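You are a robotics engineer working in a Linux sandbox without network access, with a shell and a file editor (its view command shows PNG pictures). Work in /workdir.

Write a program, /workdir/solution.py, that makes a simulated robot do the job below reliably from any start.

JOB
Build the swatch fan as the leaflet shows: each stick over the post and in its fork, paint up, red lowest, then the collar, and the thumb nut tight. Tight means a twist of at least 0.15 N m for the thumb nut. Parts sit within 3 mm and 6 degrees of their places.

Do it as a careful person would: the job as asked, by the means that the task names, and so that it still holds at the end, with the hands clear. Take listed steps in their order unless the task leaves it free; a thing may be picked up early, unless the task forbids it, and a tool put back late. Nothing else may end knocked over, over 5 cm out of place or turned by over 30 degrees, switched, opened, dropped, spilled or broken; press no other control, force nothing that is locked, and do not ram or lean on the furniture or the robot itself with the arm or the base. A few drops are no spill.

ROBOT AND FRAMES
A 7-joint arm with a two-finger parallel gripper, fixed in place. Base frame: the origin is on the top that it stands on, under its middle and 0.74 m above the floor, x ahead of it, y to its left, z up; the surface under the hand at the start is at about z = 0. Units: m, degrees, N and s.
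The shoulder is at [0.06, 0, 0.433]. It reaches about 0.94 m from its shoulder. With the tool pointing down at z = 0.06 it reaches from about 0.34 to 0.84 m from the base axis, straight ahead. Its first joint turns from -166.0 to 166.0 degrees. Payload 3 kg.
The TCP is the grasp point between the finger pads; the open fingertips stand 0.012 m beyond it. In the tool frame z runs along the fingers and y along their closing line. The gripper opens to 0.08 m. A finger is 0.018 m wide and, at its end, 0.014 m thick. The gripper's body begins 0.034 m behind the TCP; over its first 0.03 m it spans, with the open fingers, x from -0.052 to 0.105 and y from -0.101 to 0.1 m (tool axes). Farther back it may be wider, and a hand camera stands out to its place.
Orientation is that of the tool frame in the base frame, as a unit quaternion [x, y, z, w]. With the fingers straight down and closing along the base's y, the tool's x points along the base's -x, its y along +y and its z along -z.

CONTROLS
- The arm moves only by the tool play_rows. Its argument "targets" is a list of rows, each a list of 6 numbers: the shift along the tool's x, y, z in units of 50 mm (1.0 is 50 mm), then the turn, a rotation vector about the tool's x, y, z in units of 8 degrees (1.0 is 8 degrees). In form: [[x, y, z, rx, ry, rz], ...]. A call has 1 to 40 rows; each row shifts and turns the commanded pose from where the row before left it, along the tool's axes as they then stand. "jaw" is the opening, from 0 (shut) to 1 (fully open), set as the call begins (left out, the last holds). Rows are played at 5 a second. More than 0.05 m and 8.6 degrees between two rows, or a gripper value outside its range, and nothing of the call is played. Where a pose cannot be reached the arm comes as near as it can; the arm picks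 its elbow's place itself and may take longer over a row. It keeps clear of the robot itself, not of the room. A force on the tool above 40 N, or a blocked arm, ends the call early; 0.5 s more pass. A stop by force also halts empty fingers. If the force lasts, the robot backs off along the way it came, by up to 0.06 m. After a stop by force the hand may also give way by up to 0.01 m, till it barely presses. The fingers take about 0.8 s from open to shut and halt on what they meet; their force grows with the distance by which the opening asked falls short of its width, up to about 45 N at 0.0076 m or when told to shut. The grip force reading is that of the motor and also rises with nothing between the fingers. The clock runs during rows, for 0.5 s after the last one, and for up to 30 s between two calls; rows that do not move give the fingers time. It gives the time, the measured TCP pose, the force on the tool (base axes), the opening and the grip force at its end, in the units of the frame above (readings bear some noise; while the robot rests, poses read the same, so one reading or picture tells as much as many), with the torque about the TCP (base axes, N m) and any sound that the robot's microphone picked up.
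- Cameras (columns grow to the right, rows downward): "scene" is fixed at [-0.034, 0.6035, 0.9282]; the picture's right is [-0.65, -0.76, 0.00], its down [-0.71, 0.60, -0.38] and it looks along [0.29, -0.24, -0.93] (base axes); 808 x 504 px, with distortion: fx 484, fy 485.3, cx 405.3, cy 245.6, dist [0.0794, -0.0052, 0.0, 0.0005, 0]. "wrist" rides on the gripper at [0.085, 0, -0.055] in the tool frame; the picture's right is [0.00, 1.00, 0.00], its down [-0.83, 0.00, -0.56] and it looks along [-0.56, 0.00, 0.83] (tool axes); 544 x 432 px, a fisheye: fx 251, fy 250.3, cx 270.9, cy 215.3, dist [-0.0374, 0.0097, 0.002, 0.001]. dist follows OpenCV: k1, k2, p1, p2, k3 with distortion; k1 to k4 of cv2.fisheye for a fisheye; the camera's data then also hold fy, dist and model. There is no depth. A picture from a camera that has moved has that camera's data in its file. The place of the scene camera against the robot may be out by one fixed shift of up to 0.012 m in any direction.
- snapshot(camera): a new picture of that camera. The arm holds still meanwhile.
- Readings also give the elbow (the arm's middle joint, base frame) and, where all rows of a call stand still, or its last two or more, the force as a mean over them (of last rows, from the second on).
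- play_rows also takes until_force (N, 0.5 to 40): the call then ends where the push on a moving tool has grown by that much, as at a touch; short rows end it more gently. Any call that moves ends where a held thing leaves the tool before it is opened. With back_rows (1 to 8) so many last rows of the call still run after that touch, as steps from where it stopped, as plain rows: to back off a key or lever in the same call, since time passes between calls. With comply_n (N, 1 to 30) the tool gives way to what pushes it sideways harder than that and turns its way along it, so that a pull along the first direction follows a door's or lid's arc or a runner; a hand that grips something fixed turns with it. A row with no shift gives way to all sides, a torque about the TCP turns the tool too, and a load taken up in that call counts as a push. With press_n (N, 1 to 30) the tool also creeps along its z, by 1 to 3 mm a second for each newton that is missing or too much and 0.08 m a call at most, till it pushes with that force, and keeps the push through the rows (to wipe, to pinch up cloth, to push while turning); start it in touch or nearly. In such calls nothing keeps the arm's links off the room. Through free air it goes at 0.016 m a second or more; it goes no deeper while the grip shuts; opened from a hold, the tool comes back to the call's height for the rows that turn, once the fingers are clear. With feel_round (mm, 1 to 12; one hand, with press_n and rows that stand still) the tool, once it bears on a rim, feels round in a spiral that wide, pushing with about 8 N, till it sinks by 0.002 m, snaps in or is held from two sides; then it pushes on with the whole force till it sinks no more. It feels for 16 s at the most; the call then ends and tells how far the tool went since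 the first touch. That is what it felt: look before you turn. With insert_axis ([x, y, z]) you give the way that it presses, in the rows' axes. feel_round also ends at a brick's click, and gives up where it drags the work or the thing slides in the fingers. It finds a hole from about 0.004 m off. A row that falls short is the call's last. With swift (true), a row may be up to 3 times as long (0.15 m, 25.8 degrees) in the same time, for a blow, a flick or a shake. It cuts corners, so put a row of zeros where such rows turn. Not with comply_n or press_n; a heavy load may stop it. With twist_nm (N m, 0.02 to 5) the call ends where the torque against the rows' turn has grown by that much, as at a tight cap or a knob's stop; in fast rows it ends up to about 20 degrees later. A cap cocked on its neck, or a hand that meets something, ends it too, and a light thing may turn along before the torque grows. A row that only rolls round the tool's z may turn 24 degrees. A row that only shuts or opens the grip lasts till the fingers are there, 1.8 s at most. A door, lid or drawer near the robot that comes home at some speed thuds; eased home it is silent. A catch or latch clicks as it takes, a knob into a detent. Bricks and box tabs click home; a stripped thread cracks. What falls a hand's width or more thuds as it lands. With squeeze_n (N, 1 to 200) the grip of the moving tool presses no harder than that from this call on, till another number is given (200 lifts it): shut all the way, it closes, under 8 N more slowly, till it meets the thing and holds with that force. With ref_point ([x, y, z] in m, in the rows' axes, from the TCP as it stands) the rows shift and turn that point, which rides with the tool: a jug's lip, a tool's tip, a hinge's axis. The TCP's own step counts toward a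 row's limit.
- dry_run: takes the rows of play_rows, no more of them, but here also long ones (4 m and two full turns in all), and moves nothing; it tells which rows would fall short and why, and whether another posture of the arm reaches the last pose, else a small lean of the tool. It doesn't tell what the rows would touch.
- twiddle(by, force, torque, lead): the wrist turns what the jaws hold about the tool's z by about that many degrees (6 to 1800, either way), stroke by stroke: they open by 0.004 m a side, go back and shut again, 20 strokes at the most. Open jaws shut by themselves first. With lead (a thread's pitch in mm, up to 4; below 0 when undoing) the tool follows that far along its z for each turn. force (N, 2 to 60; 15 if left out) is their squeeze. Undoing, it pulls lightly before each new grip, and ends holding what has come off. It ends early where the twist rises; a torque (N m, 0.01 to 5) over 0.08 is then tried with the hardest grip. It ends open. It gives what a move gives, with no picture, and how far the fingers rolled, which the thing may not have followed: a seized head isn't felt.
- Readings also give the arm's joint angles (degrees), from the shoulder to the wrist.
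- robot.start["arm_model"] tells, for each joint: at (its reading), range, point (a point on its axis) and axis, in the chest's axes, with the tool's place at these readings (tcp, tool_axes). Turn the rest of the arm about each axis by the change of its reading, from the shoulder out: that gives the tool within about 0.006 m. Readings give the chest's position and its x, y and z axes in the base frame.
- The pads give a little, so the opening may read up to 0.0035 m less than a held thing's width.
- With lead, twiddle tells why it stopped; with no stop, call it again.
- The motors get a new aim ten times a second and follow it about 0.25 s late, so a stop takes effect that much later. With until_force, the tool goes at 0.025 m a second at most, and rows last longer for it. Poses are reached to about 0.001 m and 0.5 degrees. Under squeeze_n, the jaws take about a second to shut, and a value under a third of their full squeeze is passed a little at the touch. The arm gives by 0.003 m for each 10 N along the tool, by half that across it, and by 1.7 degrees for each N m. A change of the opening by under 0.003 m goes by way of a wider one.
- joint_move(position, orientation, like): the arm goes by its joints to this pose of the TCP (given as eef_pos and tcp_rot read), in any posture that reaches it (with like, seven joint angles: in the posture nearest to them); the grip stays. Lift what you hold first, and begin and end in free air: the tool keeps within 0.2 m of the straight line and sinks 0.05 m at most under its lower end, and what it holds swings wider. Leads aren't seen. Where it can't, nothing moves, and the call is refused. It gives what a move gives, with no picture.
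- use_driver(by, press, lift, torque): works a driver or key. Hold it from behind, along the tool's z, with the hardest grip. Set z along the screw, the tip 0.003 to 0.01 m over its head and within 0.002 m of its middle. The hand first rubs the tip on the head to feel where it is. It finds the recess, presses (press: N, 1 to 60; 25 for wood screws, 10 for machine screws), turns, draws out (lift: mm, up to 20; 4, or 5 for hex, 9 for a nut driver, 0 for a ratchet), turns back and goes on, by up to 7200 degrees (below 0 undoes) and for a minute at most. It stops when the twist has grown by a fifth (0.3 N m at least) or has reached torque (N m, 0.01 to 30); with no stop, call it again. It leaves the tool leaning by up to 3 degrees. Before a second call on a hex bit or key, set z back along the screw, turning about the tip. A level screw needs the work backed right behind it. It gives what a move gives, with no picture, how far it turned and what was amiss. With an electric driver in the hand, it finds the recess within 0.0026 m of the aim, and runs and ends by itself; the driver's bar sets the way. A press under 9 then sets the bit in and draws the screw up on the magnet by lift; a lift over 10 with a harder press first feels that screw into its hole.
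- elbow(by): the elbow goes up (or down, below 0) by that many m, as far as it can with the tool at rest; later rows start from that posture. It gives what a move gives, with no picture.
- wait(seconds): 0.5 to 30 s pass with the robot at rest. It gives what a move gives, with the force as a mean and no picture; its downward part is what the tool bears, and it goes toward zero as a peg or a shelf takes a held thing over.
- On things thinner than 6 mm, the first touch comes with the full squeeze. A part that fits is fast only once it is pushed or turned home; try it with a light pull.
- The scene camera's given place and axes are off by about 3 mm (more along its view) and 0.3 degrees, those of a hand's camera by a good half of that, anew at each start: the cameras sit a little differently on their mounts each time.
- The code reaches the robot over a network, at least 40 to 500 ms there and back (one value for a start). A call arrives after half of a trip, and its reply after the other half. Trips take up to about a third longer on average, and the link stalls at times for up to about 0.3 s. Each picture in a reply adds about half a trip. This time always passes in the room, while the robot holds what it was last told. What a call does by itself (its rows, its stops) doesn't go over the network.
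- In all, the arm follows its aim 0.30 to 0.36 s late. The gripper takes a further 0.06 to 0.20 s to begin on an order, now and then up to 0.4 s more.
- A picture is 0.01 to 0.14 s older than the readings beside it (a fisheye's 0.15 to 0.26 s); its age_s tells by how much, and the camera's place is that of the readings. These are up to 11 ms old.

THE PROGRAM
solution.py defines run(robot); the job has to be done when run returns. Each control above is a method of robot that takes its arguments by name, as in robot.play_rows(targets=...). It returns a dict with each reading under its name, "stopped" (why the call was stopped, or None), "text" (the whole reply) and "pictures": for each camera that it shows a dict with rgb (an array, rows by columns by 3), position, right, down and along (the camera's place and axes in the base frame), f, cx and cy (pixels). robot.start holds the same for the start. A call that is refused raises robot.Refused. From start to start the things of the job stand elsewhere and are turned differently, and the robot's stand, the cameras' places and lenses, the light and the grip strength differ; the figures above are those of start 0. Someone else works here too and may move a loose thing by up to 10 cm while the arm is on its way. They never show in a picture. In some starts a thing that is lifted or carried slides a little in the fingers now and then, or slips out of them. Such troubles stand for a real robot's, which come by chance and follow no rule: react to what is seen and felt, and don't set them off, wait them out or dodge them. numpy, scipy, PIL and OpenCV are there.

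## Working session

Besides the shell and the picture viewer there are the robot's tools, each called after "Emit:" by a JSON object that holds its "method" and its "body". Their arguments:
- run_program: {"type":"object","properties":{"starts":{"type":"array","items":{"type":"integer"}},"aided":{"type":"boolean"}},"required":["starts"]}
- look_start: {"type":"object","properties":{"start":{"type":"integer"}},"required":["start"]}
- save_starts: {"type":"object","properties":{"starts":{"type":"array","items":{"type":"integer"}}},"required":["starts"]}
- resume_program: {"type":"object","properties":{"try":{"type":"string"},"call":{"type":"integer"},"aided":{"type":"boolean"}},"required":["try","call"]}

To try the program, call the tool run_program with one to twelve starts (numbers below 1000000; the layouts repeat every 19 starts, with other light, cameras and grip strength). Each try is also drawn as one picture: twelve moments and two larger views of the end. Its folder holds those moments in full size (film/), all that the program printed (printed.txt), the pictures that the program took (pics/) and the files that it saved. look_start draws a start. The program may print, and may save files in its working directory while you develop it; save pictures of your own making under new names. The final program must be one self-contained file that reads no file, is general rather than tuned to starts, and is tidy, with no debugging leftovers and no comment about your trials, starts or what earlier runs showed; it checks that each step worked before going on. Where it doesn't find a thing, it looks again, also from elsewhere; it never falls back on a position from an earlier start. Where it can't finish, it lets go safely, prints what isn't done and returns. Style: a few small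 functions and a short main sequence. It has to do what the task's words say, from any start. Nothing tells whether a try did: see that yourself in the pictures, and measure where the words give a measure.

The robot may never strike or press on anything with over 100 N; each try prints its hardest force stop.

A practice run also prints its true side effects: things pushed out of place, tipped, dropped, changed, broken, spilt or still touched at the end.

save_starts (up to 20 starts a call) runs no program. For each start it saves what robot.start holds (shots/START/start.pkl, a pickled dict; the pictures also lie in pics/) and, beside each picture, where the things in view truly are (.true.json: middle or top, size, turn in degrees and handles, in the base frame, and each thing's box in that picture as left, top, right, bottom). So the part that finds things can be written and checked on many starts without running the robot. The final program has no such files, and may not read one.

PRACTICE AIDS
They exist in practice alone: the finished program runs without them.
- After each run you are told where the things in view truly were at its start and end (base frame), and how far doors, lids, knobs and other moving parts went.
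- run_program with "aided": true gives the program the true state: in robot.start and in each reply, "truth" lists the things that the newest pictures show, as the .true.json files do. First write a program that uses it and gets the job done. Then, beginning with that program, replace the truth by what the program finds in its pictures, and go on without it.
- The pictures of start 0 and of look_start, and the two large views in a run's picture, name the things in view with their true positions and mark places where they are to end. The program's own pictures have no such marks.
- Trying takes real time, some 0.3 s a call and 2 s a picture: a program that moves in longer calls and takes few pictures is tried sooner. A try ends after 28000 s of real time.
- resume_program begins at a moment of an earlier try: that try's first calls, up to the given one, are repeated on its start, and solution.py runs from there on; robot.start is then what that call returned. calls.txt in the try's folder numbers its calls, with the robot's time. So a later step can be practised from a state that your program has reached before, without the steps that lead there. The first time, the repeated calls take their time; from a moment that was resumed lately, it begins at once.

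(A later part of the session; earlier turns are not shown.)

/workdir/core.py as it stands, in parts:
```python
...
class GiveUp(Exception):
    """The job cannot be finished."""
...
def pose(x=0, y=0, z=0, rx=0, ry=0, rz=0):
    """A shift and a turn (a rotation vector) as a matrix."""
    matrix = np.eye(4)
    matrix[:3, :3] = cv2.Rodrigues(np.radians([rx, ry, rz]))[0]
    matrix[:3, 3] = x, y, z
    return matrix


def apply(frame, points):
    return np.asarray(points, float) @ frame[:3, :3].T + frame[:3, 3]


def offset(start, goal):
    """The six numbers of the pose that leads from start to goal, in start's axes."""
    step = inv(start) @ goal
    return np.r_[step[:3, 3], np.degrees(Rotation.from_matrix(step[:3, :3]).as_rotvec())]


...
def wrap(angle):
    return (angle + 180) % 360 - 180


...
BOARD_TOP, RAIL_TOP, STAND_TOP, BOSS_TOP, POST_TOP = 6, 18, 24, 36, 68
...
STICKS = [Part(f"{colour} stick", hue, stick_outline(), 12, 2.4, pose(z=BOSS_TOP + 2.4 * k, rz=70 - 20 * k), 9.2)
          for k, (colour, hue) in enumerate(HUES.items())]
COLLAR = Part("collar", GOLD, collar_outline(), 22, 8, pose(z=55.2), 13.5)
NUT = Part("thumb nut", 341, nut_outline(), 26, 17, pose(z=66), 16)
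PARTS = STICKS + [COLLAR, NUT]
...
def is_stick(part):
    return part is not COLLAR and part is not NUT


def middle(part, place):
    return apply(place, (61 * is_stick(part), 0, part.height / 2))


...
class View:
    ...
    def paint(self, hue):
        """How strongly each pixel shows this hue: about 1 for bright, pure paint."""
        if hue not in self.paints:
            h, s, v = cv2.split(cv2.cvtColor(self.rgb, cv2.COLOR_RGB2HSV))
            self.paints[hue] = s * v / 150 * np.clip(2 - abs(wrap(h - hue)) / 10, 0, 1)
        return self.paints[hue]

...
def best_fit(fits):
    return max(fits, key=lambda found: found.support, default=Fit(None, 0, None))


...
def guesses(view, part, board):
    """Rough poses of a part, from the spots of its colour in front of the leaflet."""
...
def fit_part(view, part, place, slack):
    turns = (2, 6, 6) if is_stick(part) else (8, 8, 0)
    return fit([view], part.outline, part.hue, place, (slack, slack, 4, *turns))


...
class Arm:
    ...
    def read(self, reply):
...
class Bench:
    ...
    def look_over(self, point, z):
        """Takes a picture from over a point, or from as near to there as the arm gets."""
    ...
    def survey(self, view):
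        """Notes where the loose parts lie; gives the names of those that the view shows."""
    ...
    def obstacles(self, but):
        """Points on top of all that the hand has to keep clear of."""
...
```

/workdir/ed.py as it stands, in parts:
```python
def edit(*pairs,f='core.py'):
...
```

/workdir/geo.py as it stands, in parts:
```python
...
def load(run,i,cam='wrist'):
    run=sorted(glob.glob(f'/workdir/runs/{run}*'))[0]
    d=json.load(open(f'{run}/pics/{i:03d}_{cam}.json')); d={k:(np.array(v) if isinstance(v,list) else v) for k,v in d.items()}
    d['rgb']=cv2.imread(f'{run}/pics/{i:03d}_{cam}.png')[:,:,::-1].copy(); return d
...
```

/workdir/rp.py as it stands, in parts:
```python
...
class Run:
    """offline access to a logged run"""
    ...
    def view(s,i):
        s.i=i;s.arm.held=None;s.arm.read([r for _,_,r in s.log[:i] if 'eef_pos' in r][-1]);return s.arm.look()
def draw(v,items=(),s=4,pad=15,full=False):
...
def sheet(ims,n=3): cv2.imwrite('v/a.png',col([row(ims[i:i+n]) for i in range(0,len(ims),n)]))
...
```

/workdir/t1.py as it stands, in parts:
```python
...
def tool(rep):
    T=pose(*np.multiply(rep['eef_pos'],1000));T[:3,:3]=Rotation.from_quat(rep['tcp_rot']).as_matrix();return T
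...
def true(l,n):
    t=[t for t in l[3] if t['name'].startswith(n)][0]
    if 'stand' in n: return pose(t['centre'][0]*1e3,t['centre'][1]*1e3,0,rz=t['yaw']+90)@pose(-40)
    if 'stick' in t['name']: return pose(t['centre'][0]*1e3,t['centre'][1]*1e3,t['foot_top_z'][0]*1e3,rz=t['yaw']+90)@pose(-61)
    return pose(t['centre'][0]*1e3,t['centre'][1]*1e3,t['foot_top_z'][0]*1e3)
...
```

```bash
cd /workdir && sed -n '331,$p' core.py
```

```text
    shares = np.linspace(0, 1, int(max(length / pace, (abs(spin) + norm(lean)) / 8) * (1 + ease)) + 2)
    path = []
    for share in shares * (2 - shares) if ease else shares:
        radius, azimuth, z = first + share * (last - first)
        path.append(pose(rz=share * spin) @ start @ pose(0, 0, 0, *share * lean))
        path[-1][:3, 3] = apply(pose(*SHOULDER[:2], rz=azimuth), (radius, 0, z))
    return [(offset(a, b) / (50, 50, 50, 8, 8, 8)).tolist() for a, b in zip(path, path[1:])]


def hand_boxes(opening):
    """The hand as boxes (lowest and highest corner) in the tool frame, swept back along its z."""
    half = opening / 2
    return [((-10, -half - 15, -300), (10, half + 15, FINGERTIP)), ((-13, -half - 28, -300), (13, half + 28, -10)),
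            ((-30, -102, -300), (30, 102, -34)), ((-54, -35, -300), (107, 35, -34))]


class Arm:
    """Moves the tool to poses and takes pictures with the hand's camera."""

    def __init__(self, robot):
        self.robot = robot
        self.held = None
        self.read(robot.start)
        self.bracket = inv(self.tool) @ View(robot.start["pictures"]["wrist"]).camera
        self.mount = np.eye(4)

    def read(self, reply):
        self.tool = self.aim = pose(*np.multiply(reply["eef_pos"], 1000))
        self.tool[:3, :3] = Rotation.from_quat(reply["tcp_rot"]).as_matrix()
        self.opening = reply["width"] * 1000
        if self.held and (self.opening < self.held.width / 2 or "left the tool" in (reply["stopped"] or "")):
            self.held = None
            raise Retry("it slipped out of the fingers")
        return reply

    def play(self, rows, **options):
        return self.read(self.robot.play_rows(targets=rows, **options))

    def move(self, goal, pace=40, touch=None, opening=None):
        """Goes to goal at pace mm a row, or till a touch of so many N. Tells whether it got there."""
        start, options = self.aim, {}
        if touch:
            options["until_force"] = touch
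        if opening is not None:
            options["jaw"] = opening / 80
        rows = rows_between(start, goal, pace, ease=bool(touch)) + STILL * (0 if touch else 2)
        for first in range(0, len(rows), 40):
            reply = self.play(rows[first:first + 40], **options)
            if reply["stopped"] or "out of reach" in reply["text"]:
                return False
        self.aim = goal @ pose(*0.3 * offset(goal, self.tool))
        return True

    def go(self, goal, **options):
        if not self.move(goal, **options):
            raise Retry("the arm did not get through")

    def travel(self, goal, opening=None):
        """Goes to goal by way of a height that clears the post."""
        if self.tool[2, 3] < CLEAR_HEIGHT - 3:
            self.go(at_height(self.aim, CLEAR_HEIGHT), pace=15)
        self.go(at_height(goal, max(CLEAR_HEIGHT, goal[2, 3])), opening=opening)
        if goal[2, 3] < CLEAR_HEIGHT - 1:
            self.go(goal, pace=12)

    def reaches(self, *goals):
        if any(stretch(goal) > 716 or abs(wrist_angle(goal)) > 158 for goal in goals):
            return False
        rows = [row for a, b in zip((self.aim,) + goals, goals) for row in rows_between(a, b, 100)]
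        return len(rows) > 40 or "would fall short" not in self.robot.dry_run(targets=rows)["text"]

    def lower(self, depth):
        """Goes straight down, and eases off if it touches something on the way."""
        if not self.move(pose(z=-depth) @ self.aim, pace=3, touch=4):
            self.move(pose(z=1) @ self.aim)

    def release(self):
        self.held = None
        self.move(self.aim, opening=min(80, self.opening + 10))

    def look(self):
        view = View(self.robot.snapshot(camera="wrist")["pictures"]["wrist"])
        view.tool = view.camera @ inv(self.bracket)
        view.camera = view.camera @ self.mount
        for side in (1, -1):
            view.hide(apply(view.tool, lattice((-10, 10), side * (self.opening / 2 + np.array([2, 17])), (-12, 14))))
            view.hide(apply(view.tool, lattice((-14, 14), side * (self.opening / 2 + np.array([8, 30])), (-36, -10))))
        for y in range(-100, 100, 20):
            view.hide(apply(view.tool, lattice([18], (y, y + 20), (-60, -36))))
        return view


# ---------------------------------------------------------------- the workplace

class Bench:
    """What is known of the board, the stand and the parts, and the ways of looking for them."""

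    def __init__(self, arm):
        self.arm = arm
        self.board = self.stand = None
        self.places = {}
        self.done = []

    def find_board(self):
        """Finds the board from afar and confirms it from above; gives that view."""
        arm = self.arm
        views = [View(picture) for picture in arm.robot.start["pictures"].values()]
        arm.move(at_height(arm.aim, 350))
        for azimuth in (0, 45, -45, 80, -80, 20, -20):
            score, self.board = max(map(match_board, views), key=lambda result: result[0])
            for _ in range(3):
                if score > 0.3:
                    rough = self.board
                    arm.move(rough @ pose(-20, 0, 350) @ DOWN)
                    view = arm.look()
                    score, self.board = match_board(view)
                    if score > 0.55 and norm(offset(rough, self.board)) < 40:
                        return view
            arm.move(pose(*SHOULDER[:2], rz=azimuth) @ pose(450, 0, 350) @ DOWN)
            views = [arm.look(), View(arm.robot.snapshot(camera="scene")["pictures"]["scene"])]
        raise GiveUp("the work board was not found")

    def find_stand(self, view):
        angles = heading(self.board) + np.arange(-44, 45, 2)
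        _, rough = match_plan(view, self.board[:3, 3], 300, angles, range(-45, 126, 2), range(-125, 126, 2))
        return fit([view], STAND_OUTLINE, GOLD, rough, (9, 9, 0, 0, 0, 3), (12, 8, 4, 2, 1.5))

    def calibrate(self, overview):
        """Measures how the camera sits on the hand, from views of the stand at several headings."""
        self.stand = self.find_stand(overview).frame
        for _ in range(3):
            views = []
            for angle, radius, z in ((70, 70, 110), (35, 100, 160), (-70, 70, 110), (-35, 50, 100), (0, 70, 200)):
                self.arm.move(self.stand @ pose(rz=angle) @ pose(radius, 0, z) @ DOWN)
                views.append(self.arm.look())
            found = fit(views, STAND_OUTLINE, GOLD, self.stand, (9, 9, 0, 0, 0, 3), (16, 12, 8, 4, 2, 1.5),
                        mount_slack=(3, 3, 3, 0.1, 0.1, 0.1))
            if found.support > 0.75:
                self.stand, self.arm.mount = found.frame, found.mount
                return
            self.stand = self.find_stand(views[-1]).frame
        raise GiveUp("the stand could not be measured")

    def track_stand(self, view):
        """Corrects the stand's pose from a view; tells whether it is still about where it was."""
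        found = fit([view], STAND_OUTLINE, GOLD, self.stand, (3, 3, 0.5, 0, 0, 2))
        if found.support > 0.35:
            self.stand = at_height(found.frame, 0)
        return found.support > 0.35

    def look_over(self, point, z):
        """Takes a picture from over a point, or from as near to there as the arm gets."""
        x, y, _ = apply(inv(self.board), point)
        for share in (1, 0.85, 0.7, 0.5, 0.25, 0):
            tool = self.board @ pose(min(x + 35, 110) * share, y * share, z) @ DOWN
            if self.arm.reaches(tool):
                break
        self.arm.travel(tool, opening=None if self.arm.held else 60)
        return self.arm.look()

    def survey(self, view):
        """Notes where the loose parts lie; gives the names of those that the view shows."""
        seen = []
        for part in PARTS[len(self.done):]:
            rough = [place for place in guesses(view, part, self.board) if is_stick(part) or self.may_lie(part, place)]
            found = best_fit(fit_part(view, part, place, 6) for place in rough)
            if found.support > 0.5:
                self.places[part.name] = found.frame
                seen.append(part.name)
        return seen

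    def may_lie(self, part, place):
        """Whether a round part has something under it there, and is not just the boss or a stick's paint."""
        twins = [apply(self.places[stick.name], (x, 0, 0)) for stick in STICKS for x in (40, 60, 116)
                 if stick.name in self.places and abs(wrap(stick.hue - part.hue)) < 20]
        if any(norm(middle(part, place) - twin) < 10 for twin in twins + [apply(self.stand, (0, 0, 30))]):
            return False
        return place[2, 3] <= BOARD_TOP or norm(self.obstacles(but=part) - place[:3, 3], axis=1).min() < 12

    def find(self, part):
        """Looks for a part where it was last seen, then all over the board."""
        lookouts = [(0, 0, 300), (-60, 220, 220), (-60, -220, 220), (60, 120, 130), (60, -120, 130), (-140, 0, 130)]
        for x, y, z in lookouts:
            for _ in range(2 * (part.name in self.places)):
                expected = middle(part, self.places.pop(part.name))
                view = self.look_over(expected, 130)
                if part.name not in self.survey(view):
                    break
                if norm(middle(part, self.places[part.name]) - expected) < 50:
                    return
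            self.survey(self.look_over(apply(self.board, (x, y, 0)), z))
        raise GiveUp(f"the {part.name} was not found")

    def obstacles(self, but):
        """Points on top of all that the hand has to keep clear of."""
        span = np.arange
        rails = lattice((-36, -30, 30, 36), np.r_[-312:-133:4, 136:315:4], [RAIL_TOP])
        leaflet = apply(pose(165, ry=15), lattice([0], span(-300, 300, 10), span(0, 270, 10)))
        clouds = [apply(self.board, np.vstack([rails, leaflet])),
                  apply(self.stand, lattice(span(-25, 106, 5), span(-105, 106, 5), [STAND_TOP])),
                  apply(self.stand, lattice((-8, 0, 8), (-8, 0, 8), [BOSS_TOP])),
                  apply(self.stand, lattice((-3, 3), (-3, 3), [POST_TOP]))]
        clouds += [apply(self.stand @ stick.seat, lattice((81, 89), (-9, 9), [7])) for stick in STICKS]
        clouds += [apply(self.places[part.name], part.outline[:, [0, 1, 4]])
                   for part in PARTS if part is not but and part.name in self.places]
        return np.vstack(clouds)


# ---------------------------------------------------------------- handling

def is_clear(tool, opening, obstacles):
    points = apply(inv(tool), obstacles)
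    return not any(((points > low) & (points < high)).all(1).any() for low, high in hand_boxes(opening))


def grips(part, place, board):
    """Poses of the tool for gripping a part, the handiest first."""
    if is_stick(part):
        spots = [(abs(x - 44) / 4 + 12 * (abs(x - 48) > 15), place @ pose(x, 0, 1.2))
                 for x in (40, 50, 60, 36, 72, 24, 86)]
    else:
        rim = np.cross(place[:3, 2], (0, 0, 1))
        spots = [pose(*apply(place, (0, 0, part.hold - 8)), rz=heading(board) + angle) for angle in range(-180, 180, 15)]
        spots = [(abs(wrap(heading(spot) - heading(board))) / 30 + 40 * abs(rim @ spot[:3, 0]) * (tilt(place) > 10), spot)
                 for spot in spots]
    leans = (0, 3, -3, 6, -6, 12, -12, 18, -18, 24, -24)
    options = [(cost + 1.5 * abs(roll) + abs(pitch), spot @ pose(rx=roll, ry=pitch) @ pose(z=8 - abs(roll) / 15) @ DOWN)
               for (cost, spot), roll, pitch in product(spots, leans, leans)]
    return [tool for _, tool in sorted(options, key=lambda option: option[0])]


def first_free(bench, part, tools, spare):
    """The first of these poses at which the hand is in reach and, spare mm short of it, clear."""
    obstacles = bench.obstacles(but=part)
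    for tool in tools:
        if (is_clear(tool @ pose(z=-spare), part.width + 10, obstacles)
                and bench.arm.reaches(tool @ pose(z=-70), tool)):
            return tool
    raise Retry("the hand finds no room for it")


def pick(bench, part):
    """Grips a part and lifts it; gives its pose in the tool frame."""
    arm = bench.arm
    bench.find(part)
    for looks in range(3):
        place = bench.places[part.name]
        tool = first_free(bench, part, grips(part, place, bench.board), 4)
        if looks and norm(offset(tool @ pose(z=-30), arm.aim)) < 8:
            break
        arm.travel(tool @ pose(z=-30), opening=part.width + 10)
        view = arm.look()
        found = best_fit(fit_part(view, part, pose(z=z) @ place, 1) for z in (0, -6, 6, -14, 14))
        if found.support < 0.5:
            raise Retry("it is no longer where it was")
        bench.places[part.name] = found.frame
    arm.go(tool @ pose(z=-20), pace=8)
    arm.move(tool, pace=4, touch=3)
    if offset(arm.tool, tool)[2] > 6:
        raise Retry("the fingers met something on the way down")
    arm.move(arm.aim, opening=0)
    if abs(arm.opening - part.width + 1.3) > 3:
        raise Retry("the fingers did not get it")
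    arm.held, grip = part, inv(arm.tool) @ place
    arm.go(pose(z=30) @ arm.aim, pace=10, touch=6)
    return in_hand(arm.look(), part, grip)


def in_hand(view, part, grip):
    """Measures the held part's pose in the tool frame, starting from the last one known."""
    slack = (3, 2, 2, 1, 3, 1) if is_stick(part) else (2, 1, 0.5, 0.5, 4, 0)
    fits = []
    for shift, angle in product((0, -6, 6), (0, -8, 8, -18, 18)):
        fits.append(fit([view], part.outline, part.hue, view.tool @ pose(shift, ry=angle) @ grip, slack))
        if fits[0].support > 0.65:
            break
    found = best_fit(fits)
    return inv(view.tool) @ found.frame if found.support > 0.4 else grip


def is_square(part, grip):
    """Whether the part lies in the fingers well enough to go on the post."""
    x, _, z = inv(grip)[:3, 3]
    return tilt(grip) < 8 and z > part.hold - 3 and (26 < x < 66 if is_stick(part) else abs(grip[0, 3]) < 4)


def lay_down(bench, part, grip):
    """Sets a badly gripped part down where it can be gripped well: a stick on the rails."""
    arm = bench.arm
    if is_stick(part):
        spots = [pose(-55, side * y, RAIL_TOP) for y in (155, 201, 247, 293) for side in (1, -1)]
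        spots.sort(key=lambda spot: norm((bench.board @ spot - arm.tool)[:3, 3]))
        spots += [pose(-80, -60 * side, BOARD_TOP, rz=90 * side) for side in (1, -1)]
    else:
        spots = [pose(x, y, BOARD_TOP) for x in (-75, -120) for y in (-20, -70, 100, -120, 150)]
    obstacles, tools = bench.obstacles(but=part), []
    for spot in (bench.board @ spot for spot in spots):
        upright = spot @ pose(40 * is_stick(part), 0, part.hold) @ DOWN
        near = apply(inv(spot), obstacles)
        taken = (abs(near[:, 0] - 61 * is_stick(part)) < 20 + 55 * is_stick(part)) & (abs(near[:, 1]) < 20) & (near[:, 2] > 0.5)
        if not taken.any() and 260 < polar(upright)[0] and stretch(upright) < 705:
            tools.append(facing(part, spot, grip) @ inv(grip))
    tool = first_free(bench, part, tools, 4)
    arm.travel(pose(z=15) @ tool)
    arm.lower(17)
    bench.places[part.name] = arm.tool @ grip
    arm.release()
    arm.go(arm.aim @ pose(z=-30), pace=10)


def facing(part, place, grip):
    """The place, turned for a round part so that the hand comes at it from the front."""
    return place if is_stick(part) else place @ pose(rz=180 - heading(inv(grip)))


def hover(bench, part, grip):
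    """Brings the held part over the post and measures both; gives the grip and the part's seat."""
    arm = bench.arm
    for _ in range(3):
        turn = facing(part, part.seat, grip)
        if part is NUT:
            turn = turn @ pose(rz=max(0, wrist_angle(bench.stand @ DOWN) - 50))
        arm.travel(at_height(bench.stand @ turn @ inv(grip), CLEAR_HEIGHT + 4 * (part is NUT)))
        view = arm.look()
        grip = in_hand(view, part, grip)
        if bench.track_stand(view):
            return grip, bench.stand @ turn
        bench.stand = bench.find_stand(bench.look_over(bench.board[:3, 3], 220)).frame
    raise GiveUp("the stand was lost from sight")


def slip_over(arm, goal, grip):
    """Lowers a part's hole onto the post, feeling for it if need be; tells whether it went on."""
    if not arm.move(at_height(goal, POST_TOP - 6) @ inv(grip), pace=1.5, touch=3):
        arm.play(STILL * 5, press_n=3, feel_round=2.5)
    return (arm.tool @ grip)[2, 3] < POST_TOP - 4


def start_thread(arm, goal, grip, search):
    """Sets the nut on the post and gives it a quarter turn; tells whether it then resists a light pull."""
    if arm.move(at_height(goal, POST_TOP - 6) @ inv(grip), pace=1.5, touch=3):
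        return False
    if search:
        arm.play(STILL * 5, press_n=3, feel_round=search)
    arm.play(STILL * 3 + [[0, 0, 0, 0, 0, 1]] * 11, press_n=4, comply_n=1, ref_point=(grip[:3, 3] / 1000).tolist())
    return not arm.move(pose(z=4) @ arm.aim, pace=1, touch=3)


def put_on_post(bench, part, grip):
    """Puts the held part on the post, or sets it down if it lies too badly in the fingers for that."""
    arm = bench.arm
    for search in (0, 2, 3, 4):
        if is_square(part, grip):
            grip, seat = hover(bench, part, grip)
        if not is_square(part, grip):
            break
        bench.places[part.name] = seat
        arm.go(at_height(seat, POST_TOP + 3) @ inv(grip), pace=3)
        if part is NUT and start_thread(arm, seat, grip, search):
            return
        if part is not NUT and slip_over(arm, seat, grip):
            arm.lower((arm.tool @ grip - seat)[2, 3])
            return
    lay_down(bench, part, grip)


def seat_error(bench, part):
    """Looks at a part on the post; gives how far its hole and its far end are from their seat, or None."""
    angle = heading(part.seat)
    bench.arm.travel(bench.stand @ pose(rz=angle) @ (pose(45, 0, 105) if is_stick(part) else pose(0, 0, 125)) @ DOWN)
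    view = bench.arm.look()
    bench.track_stand(view)
    seat = bench.stand @ part.seat
    found = fit([view], part.outline, part.hue, seat, (1, 1, 3, 1, 3, 4) if is_stick(part) else (0.3, 0.3, 3, 1, 1, 0))
    if found.support < 0.45:
        return None
    bench.places[part.name] = found.frame
    marks = [(0, 0, 0), (FORK_RADIUS * is_stick(part), 0, 0)]
    return apply(inv(seat) @ found.frame, marks) - marks


def is_seated(bench, part):
    error = seat_error(bench, part)
    return error is not None and norm(error[0] / (2, 2, 5)) < 1 and norm(error[1]) < 3


def install(bench, part):
    """Tries until the part sits in its place."""
    for _ in range(10):
        try:
            put_on_post(bench, part, pick(bench, part))
            bench.arm.release()
        except Retry as trouble:
            print(f"{part.name}: {trouble}; trying again")
            let_go(bench.arm)
        if is_seated(bench, part):
            bench.done.append(part.name)
            return
    raise GiveUp(f"the {part.name} could not be fitted")


def tighten(bench):
    """Screws the started nut down until it is tight on the collar."""
    arm = bench.arm
    for _ in range(3):
        arm.travel(bench.stand @ NUT.seat @ pose(z=NUT.hold) @ DOWN, opening=NUT.width + 12)
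        for _ in range(4):
            why = arm.read(arm.robot.twiddle(by=1800, force=15, torque=TIGHT, lead=1.0))["stopped"]
            if why:
                break
        arm.release()
        error = seat_error(bench, NUT)
        if "rose to the torque" in (why or "") and error is not None and error[0, 2] < -1:
            return
    raise GiveUp("the thumb nut did not get tight")


def let_go(arm):
    """Lowers what is still held till it touches, opens the fingers and lifts the hand clear."""
    if arm.held:
        arm.held = None
        arm.lower(arm.tool[2, 3] - FINGERTIP)
    arm.release()
    arm.move(at_height(arm.aim, max(arm.tool[2, 3], POST_TOP + 50)), pace=15)


def run(robot):
    arm = Arm(robot)
    bench = Bench(arm)
    try:
        overview = bench.find_board()
        bench.calibrate(overview)
        bench.survey(overview)
        for part in PARTS:
            install(bench, part)
        tighten(bench)
        arm.move(at_height(arm.aim, 220))
        print("The fan is built and the thumb nut is tight.")
    except (GiveUp, Retry, robot.Refused) as trouble:
        let_go(arm)
        print(f"Stopped: {trouble}. Not fitted: {', '.join(part.name for part in PARTS[len(bench.done):])}.")
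```

```bash
cd /workdir && cat tail.py rp.py ed.py; ls; ls runs 2>/dev/null | tail -20
```

```text
# ---- development logging only
import pickle as _pk, traceback as _tb, sys as _sys
np.set_printoptions(suppress=True, linewidth=200, precision=1)
_LOG, _TXT = [], []
def _say(*a): _TXT.append(' '.join(str(x) for x in a))
class _Proxy:
    def __init__(s, r): s._r = r; s.start = r.start; s.Refused = r.Refused; _LOG.append(('start', {}, r.start))
    def __getattr__(s, n):
        def call(**k):
            rep = getattr(s._r, n)(**k); _LOG.append((n, k, rep))
            who = '/'.join(f.name for f in _tb.extract_stack()[:-1] if f.name in globals() or hasattr(Bench, f.name)).replace('run/', '').replace('install/', '')
            kk = {a: round(b, 2) if isinstance(b, float) else b for a, b in k.items() if a != 'targets'}
            if 'eef_pos' in rep: _say(len(_LOG) - 1, who, n[:4], len(k.get('targets', ())), kk or '', 't=%.0f' % rep['time'], np.multiply(rep['eef_pos'], 1000), 'F', rep['contact_force'], 'w', round(rep['width'] * 1000, 1), (rep['stopped'] or '')[:70], 'SHORT' if 'out of reach' in rep['text'] else '', *[f'{a}={rep[a]}' for a in rep if a.startswith(('fingers rolled', 'the tool went', 'sound', 'heard'))])
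            else: _say(len(_LOG) - 1, who, n, rep['text'][:90].replace('\n', ' ') if n == 'dry_run' and 'fall short' in rep['text'] else '')
            return rep
        return call
def _spy(name, show, owner=None):
    f = getattr(owner, name) if owner else globals()[name]
    def g(*a, **k):
        r = f(*a, **k); _say('   >', name, show(r, *a, **k)); return r
    setattr(owner, name, g) if owner else globals().__setitem__(name, g)
_I = np.eye(4)
_spy('in_hand', lambda r, v, p, g, *a, **k: (p.name, str(offset(DOWN, r))))
_spy('seat_error', lambda r, b, p, *a, **k: (p.name, str(np.ravel(r)), 'stand', str(offset(b.board, b.stand))))
_spy('first_free', lambda r, b, p, *a, **k: (p.name, 'place', str(offset(b.board, b.places.get(p.name, b.board))), 'tool', str(offset(b.board, r @ DOWN))))
_spy('calibrate', lambda r, b, *a: (str(offset(b.board, b.stand)), str(offset(_I, b.arm.mount))), Bench)
_run = run
def run(robot):
    try: _run(_Proxy(robot))
    except Exception: _say(_tb.format_exc()); print(_tb.format_exc()[-700:])
    finally:
        print('calls', len(_LOG), 'time', [r['time'] for _, _, r in _LOG if 'time' in r][-1])
        open('log.txt', 'w').write('\n'.join(_TXT) + '\n'); _pk.dump(_LOG, open('log.pkl', 'wb'))
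import pickle,glob,sys,time
import core
from core import *
np.set_printoptions(suppress=True,linewidth=200,precision=2)
class Run:
    """offline access to a logged run"""
    def __init__(s,name):
        s.dir=sorted(glob.glob(f'runs/{name}*'))[0];s.log=pickle.load(open(s.dir+'/log.pkl','rb'));s.start=s.log[0][2];s.i=0
        s.arm=Arm(s);s.bench=Bench(s.arm);s.pics=[i for i,l in enumerate(s.log) if l[0]=='snapshot' and l[1]['camera']=='wrist']
        s.txt={int(l.split()[0]):l for l in open(s.dir+'/log.txt') if l[0].isdigit()}
        c=[i for i in s.pics if 'calibrate' in s.txt[i]]
        if c:
            v=s.view([i for i in s.pics if i<c[0]][-1]);s.bench.board=match_board(v)[1];S=s.bench.find_stand(v)
            f=fit([s.view(i) for i in c[-5:]],STAND_OUTLINE,GOLD,getattr(S,'frame',S),(9,9,0,0,0,3),(16,12,8,4,2,1.5),mount_slack=(3,3,3,.1,.1,.1));s.bench.stand=f.frame;s.arm.mount=f.mount
    def snapshot(s,camera): return s.log[s.i][2]
    def view(s,i):
        s.i=i;s.arm.held=None;s.arm.read([r for _,_,r in s.log[:i] if 'eef_pos' in r][-1]);return s.arm.look()
def draw(v,items=(),s=4,pad=15,full=False):
    im=cv2.resize(np.clip(255*(v.rgb/255)**.75,0,255).astype(np.uint8)[:,:,::-1],None,fx=s,fy=s,interpolation=cv2.INTER_CUBIC);A=[]
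    cs=cv2.findContours(cv2.resize(np.uint8(v.usable),None,fx=s,fy=s),cv2.RETR_LIST,cv2.CHAIN_APPROX_SIMPLE)[0];cv2.drawContours(im,cs,-1,(255,255,0),1)
    for o,h,T in items:
        P,n,f,_=v.edges(o,h,T,np.eye(4),2);uv=v.project(apply(T,P));A.append(uv)
        for p,q in zip(uv,f):
            cv2.circle(im,tuple(np.int32((p+.5)*s)),1,(255,0,255),-1)
            if np.isfinite(q[0]):cv2.circle(im,tuple(np.int32((q+.5)*s)),1,(0,255,0),-1)
    if full or not A: return im[::-1,::-1]
    A=np.vstack(A);lo=(np.maximum(A.min(0)-pad,0)*s).astype(int);hi=((A.max(0)+pad)*s).astype(int)
    return im[lo[1]:hi[1],lo[0]:hi[0]][::-1,::-1]
def row(ims):
    h=max(i.shape[0] for i in ims);return np.hstack([np.pad(i,((0,h-i.shape[0]),(0,4),(0,0))) for i in ims])
def col(ims):
    w=max(i.shape[1] for i in ims);return np.vstack([np.pad(i,((0,4),(0,w-i.shape[1]),(0,0))) for i in ims])
def sheet(ims,n=3): cv2.imwrite('v/a.png',col([row(ims[i:i+n]) for i in range(0,len(ims),n)]))
P={p.name.split()[0]:p for p in PARTS}
if __name__=='__main__':
    r=Run(sys.argv[1]);ims=[]
    for i in sys.argv[2:]:
        im=np.ascontiguousarray(r.log[int(i)][2]['pictures']['wrist']['rgb'][::-1,::-1,::-1]);cv2.putText(im,i,(5,20),0,.6,(0,255,255),2);ims.append(im)
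    sheet(ims)
def edit(*pairs,f='core.py'):
    s=open(f).read()
    for a,b in zip(pairs[::2],pairs[1::2]):
        if isinstance(a,tuple):
            assert s.count(a[0])==1,a;i=s.index(a[0]);j=s.index(a[1],i+1) if a[1] else len(s);s=s[:i]+b+s[j:]
        else:
            assert s.count(a)==1,(s.count(a),a);s=s.replace(a,b)
    open(f,'w').write(s)
aided1.py
base.py
cal0.py
cal1.py
col.py
core.py
ed.py
geo.py
m8.npy
ml.py
mont.py
pics
rp.py
runs
shots
solution.py
src
start0
t1.py
t2.py
t3.py
t4.py
t5.py
t6.py
t7.py
tail.py
v
x1.py
z.py
002_start8
003_start8
004_start8
005_start8
006_start8
007_start19
008_start10
008_start3
008_start8
009_start0
009_start10
009_start8
010_start0
010_start10
010_start17
010_start3
010_start7
010_start8
011_start7
```

```bash
cd /workdir && ls runs/010_start0 runs/010_start3 | head -30; python3 rp.py 010_start0 203 215 218; cat t7.py
```

```text
runs/010_start0:
calls.txt
film
film.png
log.pkl
log.txt
pics
printed.txt
solution.py

runs/010_start3:
calls.txt
film
film.png
log.pkl
log.txt
pics
printed.txt
solution.py
from rp import *
import re,collections
def cases(names):
    for n in names:
        r=Run(n);L=open(r.dir+'/log.txt').read().split('\n')
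        for k,l in enumerate(L):
            if 'snapshot' not in l: continue
            nx=[m for m in L[k+1:k+60] if 'dry_run' not in m][0]
            m=re.match(r"\s+> (\w+) \('(\w+)[^']*', (?:'place', )?'\[([^\]]*)\]",nx)
            if not m: continue
            x=np.array(m[3].split(),float);i=int(l.split()[0]);v=r.view(i);p=P[m[2]]
            kind='top' if 'look_over' in l else 'pre' if m[1]=='first_free' else 'held' if 'pick' in l else 'hover'
            T=r.bench.board@pose(*x) if m[1]=='first_free' else v.tool@DOWN@pose(*x)
            yield n,i,kind,p,v,T,r
if __name__=='__main__':
  S=collections.defaultdict(list);ims=[];cnt=collections.Counter()
  for n,i,kind,p,v,T,r in cases(['010_start'+s for s in '8 10 0 3 7 17'.split()]):
    if is_stick(p):
        f=fit_part(v,p,T,3);o=offset(r.bench.board,f.frame) if kind in('top','pre') else offset(T,f.frame)
        S[kind].append(np.r_[o,f.support])
    else:
        cnt[n,kind,p.name]+=1
        if cnt[n,kind,p.name]>1: continue
        if kind in('top','pre'):
            e=v.camera[:3,3];c=apply(T,(0,0,p.height));c=e+(c-e)*(6+p.height-e[2])/(c[2]-e[2]);T=pose(c[0],c[1],6,rz=heading(r.bench.board));ref=r.bench.board
        else: ref=v.tool@DOWN;T=ref@pose(z=-p.hold)
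        f=fit_part(v,p,T,3);print(n[9:],i,kind,p.name,offset(ref,f.frame)[:5].round(1),round(f.support,2));ims.append(draw(v,[(p.outline,p.hue,f.frame)],3.5,8))
  for k,a in S.items(): a=np.array(a);print(k,np.median(a,0)[[0,2,4,6]],a.std(0)[[0,2,4,6]],a[:,6].min())
  sheet(ims,7)
```

View /workdir/v/a.png

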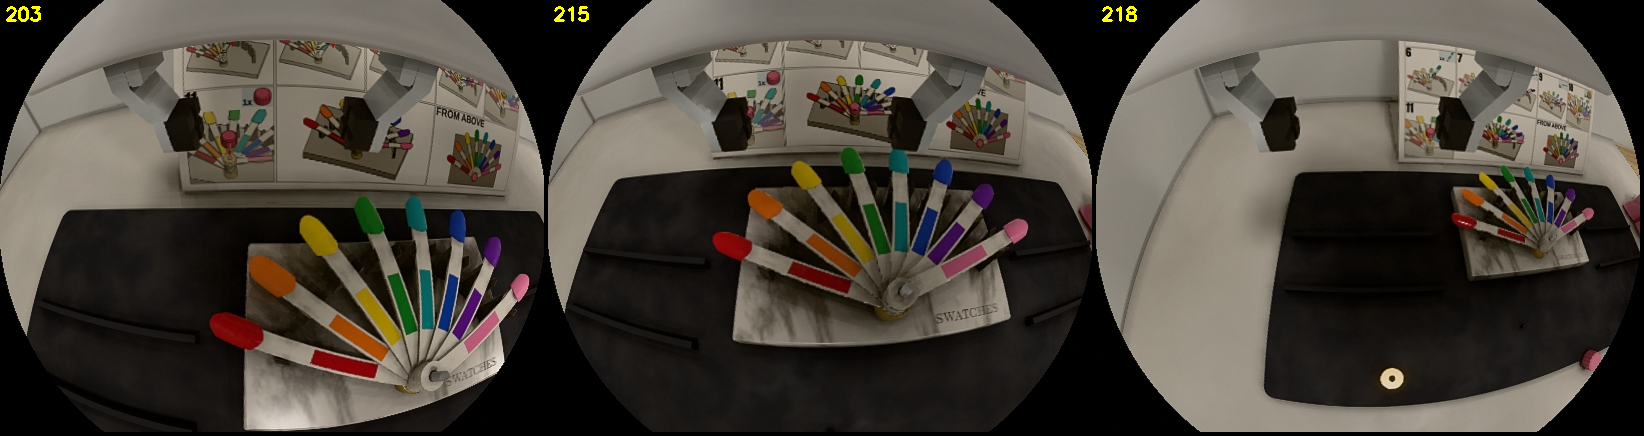

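```bash
cd /workdir && python3 - <<'E'
from ed import edit
edit(('    def survey(self, view):','    def obstacles(self'),'''    def survey(self, view, parts):
        """Notes where these parts lie, and forgets the places of those that the view doesn't show."""
        for part in parts:
            self.places.pop(part.name, None)
            fits = [fit_part(view, part, place, 6) for place in guesses(view, part, self.board)
                    if is_stick(part) or self.may_lie(view, part, place)]
            if best_fit(fits).support > 0.5:
                self.places[part.name] = best_fit(fits).frame

    def may_lie(self, view, part, place):
        """Whether a round part has something under it there, and is not just the boss or a stick's paint."""
        twins = [apply(self.places[stick.name], (x, 0, 2)) for stick in STICKS for x in (40, 50, 60, 110, 120)
                 if stick.name in self.places and abs(wrap(stick.hue - part.hue)) < 20]
        eye = view.camera[:3, 3]
        ray = middle(part, place) - eye
        if norm(np.cross(twins + [apply(self.stand, (0, 0, 30))] - eye, ray), axis=1).min() < 10 * norm(ray):
            return False
        return place[2, 3] <= BOARD_TOP or norm(self.obstacles(but=part) - place[:3, 3], axis=1).min() < 12

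    def find(self, part):
        """Looks for a part where it was last seen, then all over the board."""
        lookouts = [(0, 0, 300), (-60, 220, 220), (-60, -220, 220), (60, 120, 130), (60, -120, 130), (-140, 0, 130)]
        for x, y, z in lookouts:
            for _ in range(3):
                if part.name in self.places:
                    expected = middle(part, self.places[part.name])
                    self.survey(self.look_over(expected, 130), [part])
                    if part.name in self.places and norm(middle(part, self.places[part.name]) - expected) < 50:
                        return
            self.survey(self.look_over(apply(self.board, (x, y, 0)), z), [part])
        raise GiveUp(f"the {part.name} was not found")

''')
E
head -c 1500 runs/010_start0/printed.txt; ls shots/0 shots/0/pics; python3 -c "
import json;d=json.load(open('/workdir/shots/0/pics/000_scene.true.json'));print(str(d)[:1500])"
```

```text
Stopped: the collar was not found. Not fitted: collar, thumb nut.
calls 254 time 472.9
shots/0:
pics
start.pkl

shots/0/pics:
000_scene.json
000_scene.png
000_scene.true.json
000_wrist.json
000_wrist.png
000_wrist.true.json
{'time_s': 0.0, 'things': [{'name': 'red swatch stick', 'centre': [0.276, 0.193, 0.021], 'size': [0.018, 0.14, 0.005], 'yaw': -90.0, 'tilt': 0, 'foot_top_z': [0.018, 0.023], 'box': [429, 168, 476, 215]}, {'name': 'orange swatch stick', 'centre': [0.276, 0.641, 0.021], 'size': [0.018, 0.14, 0.005], 'yaw': -90.0, 'tilt': 0, 'foot_top_z': [0.018, 0.023], 'box': [254, 300, 302, 359]}, {'name': 'yellow swatch stick', 'centre': [0.276, 0.285, 0.021], 'size': [0.018, 0.14, 0.005], 'yaw': -90.0, 'tilt': 0, 'foot_top_z': [0.018, 0.023], 'box': [396, 193, 443, 242]}, {'name': 'green swatch stick', 'centre': [0.276, 0.733, 0.021], 'size':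 [0.018, 0.14, 0.005], 'yaw': -90.0, 'tilt': 0, 'foot_top_z': [0.018, 0.023], 'box': [212, 332, 260, 394]}, {'name': 'teal swatch stick', 'centre': [0.276, 0.147, 0.021], 'size': [0.018, 0.14, 0.005], 'yaw': -90.0, 'tilt': 0, 'foot_top_z': [0.018, 0.023], 'box': [444, 157, 492, 202]}, {'name': 'blue swatch stick', 'centre': [0.276, 0.595, 0.021], 'size': [0.018, 0.14, 0.005], 'yaw': -90.0, 'tilt': 0, 'foot_top_z': [0.018, 0.023], 'box': [274, 285, 322, 342]}, {'name': 'purple swatch stick', 'centre': [0.276, 0.687, 0.021], 'size': [0.018, 0.14, 0.005], 'yaw': -90.0, 'tilt': 0, 'foot_top_z': [0.018, 0.023], 'box': [233, 315, 282, 376]}, {'name': 'pink swatch stick', 'centre': [0.276, 0.239, 0.021], 'size': [0.018, 0.14, 0.005], 'yaw': -90.0, 'tilt': 0, 'foot_top_z': [0.018, 0.023], 'box': [413, 180, 460, 229]}, {'name': 'gold collar', 'centre': [0.142, 0
```

```bash
cd /workdir && python3 - <<'E'
from ed import edit
edit(('    def survey(self, view, parts):','    def may_lie'),'''    def survey(self, view):
        """Notes where the loose parts lie; a place that is known already gives way only to a near view."""
        for part in PARTS[len(self.done):]:
            found = best_fit(fit_part(view, part, place, 6) for place in guesses(view, part, self.board)
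                             if is_stick(part) or self.may_lie(view, part, place))
            if found.support > 0.55 and (part.name not in self.places or norm((found.frame - view.camera)[:3, 3]) < 250):
                self.places[part.name] = found.frame

''',
('            for _ in range(3):\n                if part.name in self.places:','        raise GiveUp(f"the {part.name} was not found")'),
'''            for _ in range(3):
                if part.name in self.places:
                    expected = middle(part, self.places.pop(part.name))
                    self.survey(self.look_over(expected, 130))
                    if part.name in self.places and norm(middle(part, self.places[part.name]) - expected) < 50:
                        return
            self.survey(self.look_over(apply(self.board, (x, y, 0)), z))
''')
E
cat > t8.py <<'E'
from rp import *
import sys
from multiprocessing import Pool
def one(n):
    r=Run(n);b=r.bench;out=[]
    for i in r.pics:
        t=r.txt[i]
        if not('look_over' in t or 'find_board' in t): continue
        nd=sum(1 for l in open(r.dir+'/log.txt').read().split('\n%d '%i)[0].split('\n') if 'seat_error' in l and 'stick' in l)
        if 0<nd<8: continue
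        b.done=[p.name for p in PARTS[:min(nd,8)]];b.places={p.name:b.stand@p.seat for p in PARTS[:len(b.done)]}
        v=r.view(i);t0=time.time();b.survey(v);s=''
        for p in(COLLAR,NUT):
            if p.name in b.places: s+=' %s %s %.2f'%(p.name[:3],offset(b.board,b.places[p.name])[:5].round(),fit_part(v,p,b.places[p.name],1).support)
        out.append('%s %d n=%d z=%.0f %.1fs'%(n[9:],i,len(b.places),v.tool[2,3],time.time()-t0)+s)
    return '\n'.join(out[:9])
with Pool(6) as p: print('\n'.join(p.map(one,sys.argv[1:])))
E
nproc; python3 t8.py 010_start{8,10,0,3,7,17}
```

```text
2
8 3 n=10 z=350 9.7s col [-130.  100.    7.    3.    1.] 1.00 thu [-113.  -74.    8.   -3.   -2.] 1.00
8 16 n=4 z=130 5.2s
8 39 n=5 z=130 7.0s
8 62 n=6 z=130 4.5s thu [-113.  -72.    5.    2.    2.] 0.80
8 85 n=6 z=129 7.0s
8 107 n=6 z=131 6.6s
8 130 n=3 z=131 4.6s
8 152 n=7 z=131 6.5s
8 174 n=7 z=132 5.5s
10 3 n=10 z=350 11.2s col [-51. 123.   7.   4.  -2.] 1.00 thu [-103.  -85.    8.   -3.   -1.] 1.00
10 16 n=4 z=129 3.7s
10 39 n=6 z=130 4.4s col [-52. 124.   8.  -1.   0.] 1.00
10 62 n=6 z=131 5.2s thu [-103.  -86.    7.    1.    2.] 0.68
10 85 n=7 z=131 5.1s col [-52. 123.   7.  -1.   0.] 1.00
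10 107 n=4 z=134 5.2s col [141. 144.   7.  -8.   6.] 0.77
10 129 n=8 z=130 6.7s col [-52. 123.  10.  -2.   1.] 0.98
10 151 n=8 z=128 5.7s col [-51. 123.   7.  -2.   0.] 1.00
10 174 n=9 z=131 4.5s thu [-103.  -86.    7.    3.    2.] 0.97
0 3 n=10 z=354 9.6s col [-123.  197.    6.    2.    0.] 1.00 thu [-157.  -72.    5.   -2.  -17.] 0.94
0 16 n=4 z=130 4.8s
0 42 n=5 z=132 6.4s
0 65 n=5 z=129 9.0s
0 87 n=6 z=126 6.5s
0 109 n=2 z=126 3.9s
0 134 n=7 z=129 6.6s
0 157 n=7 z=131 5.4s
0 180 n=7 z=130 7.7s col [149. 119.   6.  -2.   2.] 0.46
3 3 n=10 z=350 11.4s col [-43. 360.   6.   8.  -1.] 0.86 thu [-101.   86.    8.    2.    0.] 1.00
3 16 n=4 z=131 6.8s
3 38 n=7 z=129 4.7s col [-42. 358.   8.  17.   1.] 0.75 thu [-101.   86.    7.   -4.    2.] 0.97
3 60 n=5 z=130 7.4s
3 83 n=7 z=133 5.1s col [-42. 364.   3.  -2.  -1.] 0.83
3 106 n=4 z=130 4.3s col [139. 140.   5.   5.  -3.] 0.48
3 129 n=9 z=130 5.8s col [-42. 357.   6.  18.  -1.] 0.69 thu [-101.   86.    7.   -2.    1.] 0.85
3 152 n=8 z=131 6.2s col [-43. 361.   8.  14.   1.] 0.79
3 175 n=7 z=131 5.4s
7 3 n=10 z=350 9.9s col [ -96. -149.    6.   -1.   -1.] 1.00 thu [-170.   32.    5.    1.  -12.] 0.98
7 16 n=5 z=130 7.7s col [ -95. -148.    7.    1.    0.] 1.00
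7 38 n=5 z=130 7.2s
7 60 n=5 z=129 5.2s
7 83 n=6 z=129 4.3s
7 105 n=4 z=130 5.4s col [ -95. -147.    6.    1.   -0.] 0.89
7 127 n=7 z=130 7.4s
7 149 n=7 z=130 5.8s
7 171 n=9 z=130 4.9s col [ -95. -148.    9.    5.    1.] 0.91
17 3 n=10 z=350 11.1s col [ 109. -192.    6.   -2.   -3.] 1.00 thu [-113.  102.    8.    4.    2.] 1.00
17 16 n=5 z=129 5.4s col [ 111. -191.    7.    1.   -3.] 1.00
17 38 n=7 z=129 6.3s col [ 111. -196.    4.   -6.   -1.] 1.00 thu [-112.  102.    7.   -4.    4.] 0.70
17 60 n=6 z=130 5.9s col [ 110. -191.    7.   -0.   -3.] 1.00
17 82 n=6 z=129 4.7s
17 105 n=4 z=131 5.5s col [ 111. -191.    6.    2.   -2.] 1.00
17 127 n=7 z=131 7.1s col [ 112. -196.    4.   -6.   -1.] 1.00
17 150 n=6 z=131 5.3s
17 173 n=8 z=131 6.0s col [ 109. -191.    8.    1.   -3.] 1.00
```

```bash
cd /workdir && grep -n "snapshot" runs/010_start0/log.txt | sed -n 6,14p | cut -c1-100; sed -i "s/if 'seat_error' in l and 'stick' in l)/if 'snapshot' in l and 'seat' in l)/; s/if 0<nd<8: continue/pass/; s/out\[:9\]/[o for o in out[1:] if 'col' in o or 'thu' in o][:12]/; s/Pool(6)/Pool(2)/" t8.py; python3 t8.py 010_start{8,10,0,3,7,17}
```

```text
13:13 calibrate snapshot 
17:16 pick/find/look_over snapshot 
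23:21 pick snapshot 
31:28 pick snapshot 
35:31 put_on_post/hover snapshot 
43:38 install snapshot 
48:42 pick/find/look_over snapshot 
53:46 pick snapshot 
60:52 pick snapshot 
8 62 n=6 z=130 1.1s thu [-113.  -72.    5.    2.    2.] 0.80
8 253 n=10 z=299 2.1s col [-130.  101.    8.    4.    4.] 1.00 thu [-113.  -73.    8.   -5.    2.] 1.00
8 256 n=6 z=131 3.2s col [-130.  100.    9.   -1.   -2.] 1.00 thu [-113.  -73.    6.   -4.   -1.] 1.00
8 259 n=9 z=132 1.6s col [-130.  100.    8.    1.    2.] 1.00 thu [-113.  -73.    7.   -3.    1.] 1.00
8 262 n=10 z=221 2.5s col [-131.  100.    7.   -4.    1.] 1.00 thu [-116.  -74.    6.   -4.    0.] 1.00
8 265 n=5 z=128 2.5s col [-131.  100.    9.   -0.   -2.] 1.00 thu [-113.  -74.    6.   -4.   -1.] 0.98
8 278 n=6 z=130 2.5s col [-131.   99.   10.   -1.   -2.] 1.00 thu [-113.  -75.    5.   -5.   -0.] 0.97
8 287 n=6 z=131 2.6s col [-131.   99.    9.   -1.   -2.] 1.00 thu [-113.  -74.    5.   -4.   -1.] 1.00
8 301 n=6 z=130 1.6s col [-131.  100.    9.   -1.   -2.] 1.00 thu [-113.  -74.    6.   -4.   -1.] 0.98
8 310 n=6 z=131 2.0s col [-130.  100.    9.   -1.   -3.] 1.00 thu [-113.  -74.    6.   -4.   -1.] 0.98
8 319 n=6 z=131 1.2s col [-131.  100.    9.   -1.   -2.] 1.00 thu [-113.  -74.    6.   -4.   -1.] 0.95
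8 341 n=5 z=129 1.5s col [-131.  100.    9.   -1.   -2.] 1.00 thu [-113.  -74.    6.   -4.   -1.] 0.97
10 39 n=6 z=130 2.1s col [-52. 124.   8.  -1.   0.] 1.00
10 62 n=6 z=131 1.7s thu [-103.  -86.    7.    1.    2.] 0.68
10 85 n=7 z=131 2.2s col [-52. 123.   7.  -1.   0.] 1.00
10 107 n=4 z=134 2.1s col [141. 144.   7.  -8.   6.] 0.77
10 129 n=8 z=130 2.8s col [-52. 123.  10.  -2.   1.] 0.98
10 151 n=8 z=128 2.6s col [-51. 123.   7.  -2.   0.] 1.00
10 174 n=9 z=131 2.5s thu [-103.  -86.    7.    3.    2.] 0.97
10 199 n=10 z=300 3.4s col [-52. 123.   7.   3.   0.] 1.00 thu [-103.  -85.    9.   -3.   -0.] 1.00
10 202 n=8 z=130 1.7s col [-52. 123.  10.   1.  -2.] 1.00 thu [-103.  -86.    6.   -5.    0.] 0.98
10 224 n=8 z=130 0.7s col [-79. -19.  10.   0.  -2.] 1.00 thu [-104.  -84.   10.   -2.   -1.] 1.00
10 233 n=8 z=130 0.8s col [-79. -19.  10.  -0.  -2.] 1.00 thu [-104.  -84.   10.   -2.   -0.] 0.98
10 242 n=7 z=128 2.7s col [-79. -19.  10.  -0.  -2.] 1.00 thu [-104.  -84.    9.   -2.   -0.] 1.00
0 180 n=7 z=130 2.9s col [149. 119.   6.  -2.   2.] 0.46
0 209 n=10 z=301 2.4s col [-123.  197.    6.    2.   -1.] 1.00 thu [-158.  -72.    7.   -7.   10.] 0.42
0 212 n=3 z=127 1.7s col [-122.  197.    8.    1.   -1.] 1.00
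0 218 n=9 z=218 3.2s thu [  89. -356.    9.    4.    1.] 0.60
0 227 n=9 z=219 2.4s thu [-158.  -70.    4.    3.  -19.] 0.97
0 233 n=9 z=129 1.5s thu [  93. -364.    7.    1.   -0.] 0.60
0 251 n=5 z=130 1.2s col [-122.  199.    5.    2.   -0.] 1.00 thu [-157.  -72.    6.   -4.  -21.] 0.98
3 38 n=7 z=129 1.5s col [-42. 358.   8.  17.   1.] 0.75 thu [-101.   86.    7.   -4.    2.] 0.97
3 83 n=7 z=133 1.2s col [-42. 364.   3.  -2.  -1.] 0.83
3 106 n=4 z=130 1.1s col [139. 140.   5.   5.  -3.] 0.48
3 129 n=9 z=130 2.9s col [-42. 357.   6.  18.  -1.] 0.69 thu [-101.   86.    7.   -2.    1.] 0.85
3 152 n=8 z=131 2.2s col [-43. 361.   8.  14.   1.] 0.79
3 201 n=10 z=299 2.1s col [-42. 359.   6.  11.  -0.] 0.87 thu [-101.   86.    8.    3.    2.] 1.00
3 204 n=5 z=132 2.1s col [-44. 365.   3.  -1.   3.] 1.00
3 228 n=5 z=130 2.8s thu [-102.   85.   11.    0.   -1.] 0.97
3 250 n=5 z=130 2.8s thu [-98.  81.  10.  -1.  -1.] 0.98
3 264 n=5 z=132 1.6s thu [-51. 152.   8.   1.  -3.] 0.97
3 267 n=7 z=130 1.6s col [  9. -13.  47.  -3.  -2.] 0.92 thu [-51. 153.  11.   0.  -1.] 0.98
3 296 n=5 z=129 1.9s thu [-68. -19.  10.  -1.  -1.] 1.00
7 16 n=5 z=130 1.5s col [ -95. -148.    7.    1.    0.] 1.00
7 105 n=4 z=130 1.5s col [ -95. -147.    6.    1.   -0.] 0.89
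7 171 n=9 z=130 1.6s col [ -95. -148.    9.    5.    1.] 0.91
7 197 n=9 z=299 2.9s col [ -96. -149.    6.   -1.   -0.] 1.00
7 200 n=5 z=130 1.4s col [ -96. -149.    8.   -0.   -1.] 1.00 thu [-170.   33.    3.    4.  -14.] 0.94
7 224 n=9 z=129 2.9s col [-3.  2. 51.  3.  1.] 0.70
7 227 n=8 z=129 2.9s col [ -2. -13.  48.  -3.  -1.] 0.94
7 233 n=8 z=130 2.6s col [-1.  4. 49.  4.  3.] 0.85
7 236 n=10 z=220 3.2s col [-5. -1. 59. -1. -0.] 0.94 thu [-171.   32.    4.   -3.  -15.] 0.97
7 239 n=5 z=131 2.1s col [16. -8. 46.  1. -1.] 0.82 thu [-173.   32.    7.    0.  -11.] 0.98
7 248 n=5 z=129 2.1s col [17. -8. 45.  1. -1.] 0.83 thu [-214.   64.    3.    4.   -2.] 0.97
7 251 n=5 z=130 1.5s col [ 19. -10.  46.   2.   1.] 0.74 thu [-214.   63.    2.   -0.   -5.] 0.97
17 16 n=5 z=129 2.0s col [ 111. -191.    7.    1.   -3.] 1.00
17 38 n=7 z=129 2.8s col [ 111. -196.    4.   -6.   -1.] 1.00 thu [-112.  102.    7.   -4.    4.] 0.70
17 60 n=6 z=130 1.8s col [ 110. -191.    7.   -0.   -3.] 1.00
17 105 n=4 z=131 0.8s col [ 111. -191.    6.    2.   -2.] 1.00
17 127 n=7 z=131 2.3s col [ 112. -196.    4.   -6.   -1.] 1.00
17 173 n=8 z=131 2.4s col [ 109. -191.    8.    1.   -3.] 1.00
17 196 n=9 z=129 2.5s col [ 111. -193.    5.   -4.   -1.] 1.00
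17 199 n=7 z=130 2.0s col [ 109. -191.   10.    1.   -3.] 1.00
17 221 n=7 z=130 1.7s col [ 109. -191.    9.    1.   -3.] 1.00
17 224 n=8 z=131 1.6s col [ 111. -195.    5.   -5.   -1.] 1.00
17 227 n=10 z=299 3.5s col [ 110. -192.    6.   -4.   -3.] 1.00 thu [-114.  103.    9.    6.    6.] 1.00
17 230 n=8 z=131 2.9s col [ 109. -191.   10.   -0.   -3.] 1.00
```

```bash
cd /workdir && cat > t9.py <<'E'
from rp import *
ims=[]
for n,i,x,y,p in (('010_start10',107,141,144,COLLAR),('010_start0',180,149,119,COLLAR),('010_start0',233,93,-364,NUT),('010_start0',209,-158,-72,NUT),('010_start3',204,-44,362,COLLAR)):
    r=Run(n);v=r.view(i);f=fit_part(v,p,r.bench.board@pose(x,y,6),3);print(offset(r.bench.board,r.bench.stand),f.support)
    ims.append(draw(v,[(p.outline,p.hue,f.frame)],4,40))
sheet(ims,5)
E
python3 t9.py
```

```text
[ 2.37  3.78  0.    0.    0.   -0.04] 0.5961538461538461
[ 5.69 -0.65  0.    0.    0.    0.12] 0.6538461538461539
[ 5.69 -0.65  0.    0.    0.    0.12] 0.5581395348837209
[ 5.69 -0.65  0.    0.    0.    0.12] 0.4
[ 0.71 -0.22  0.    0.    0.   -0.12] 1.0
```

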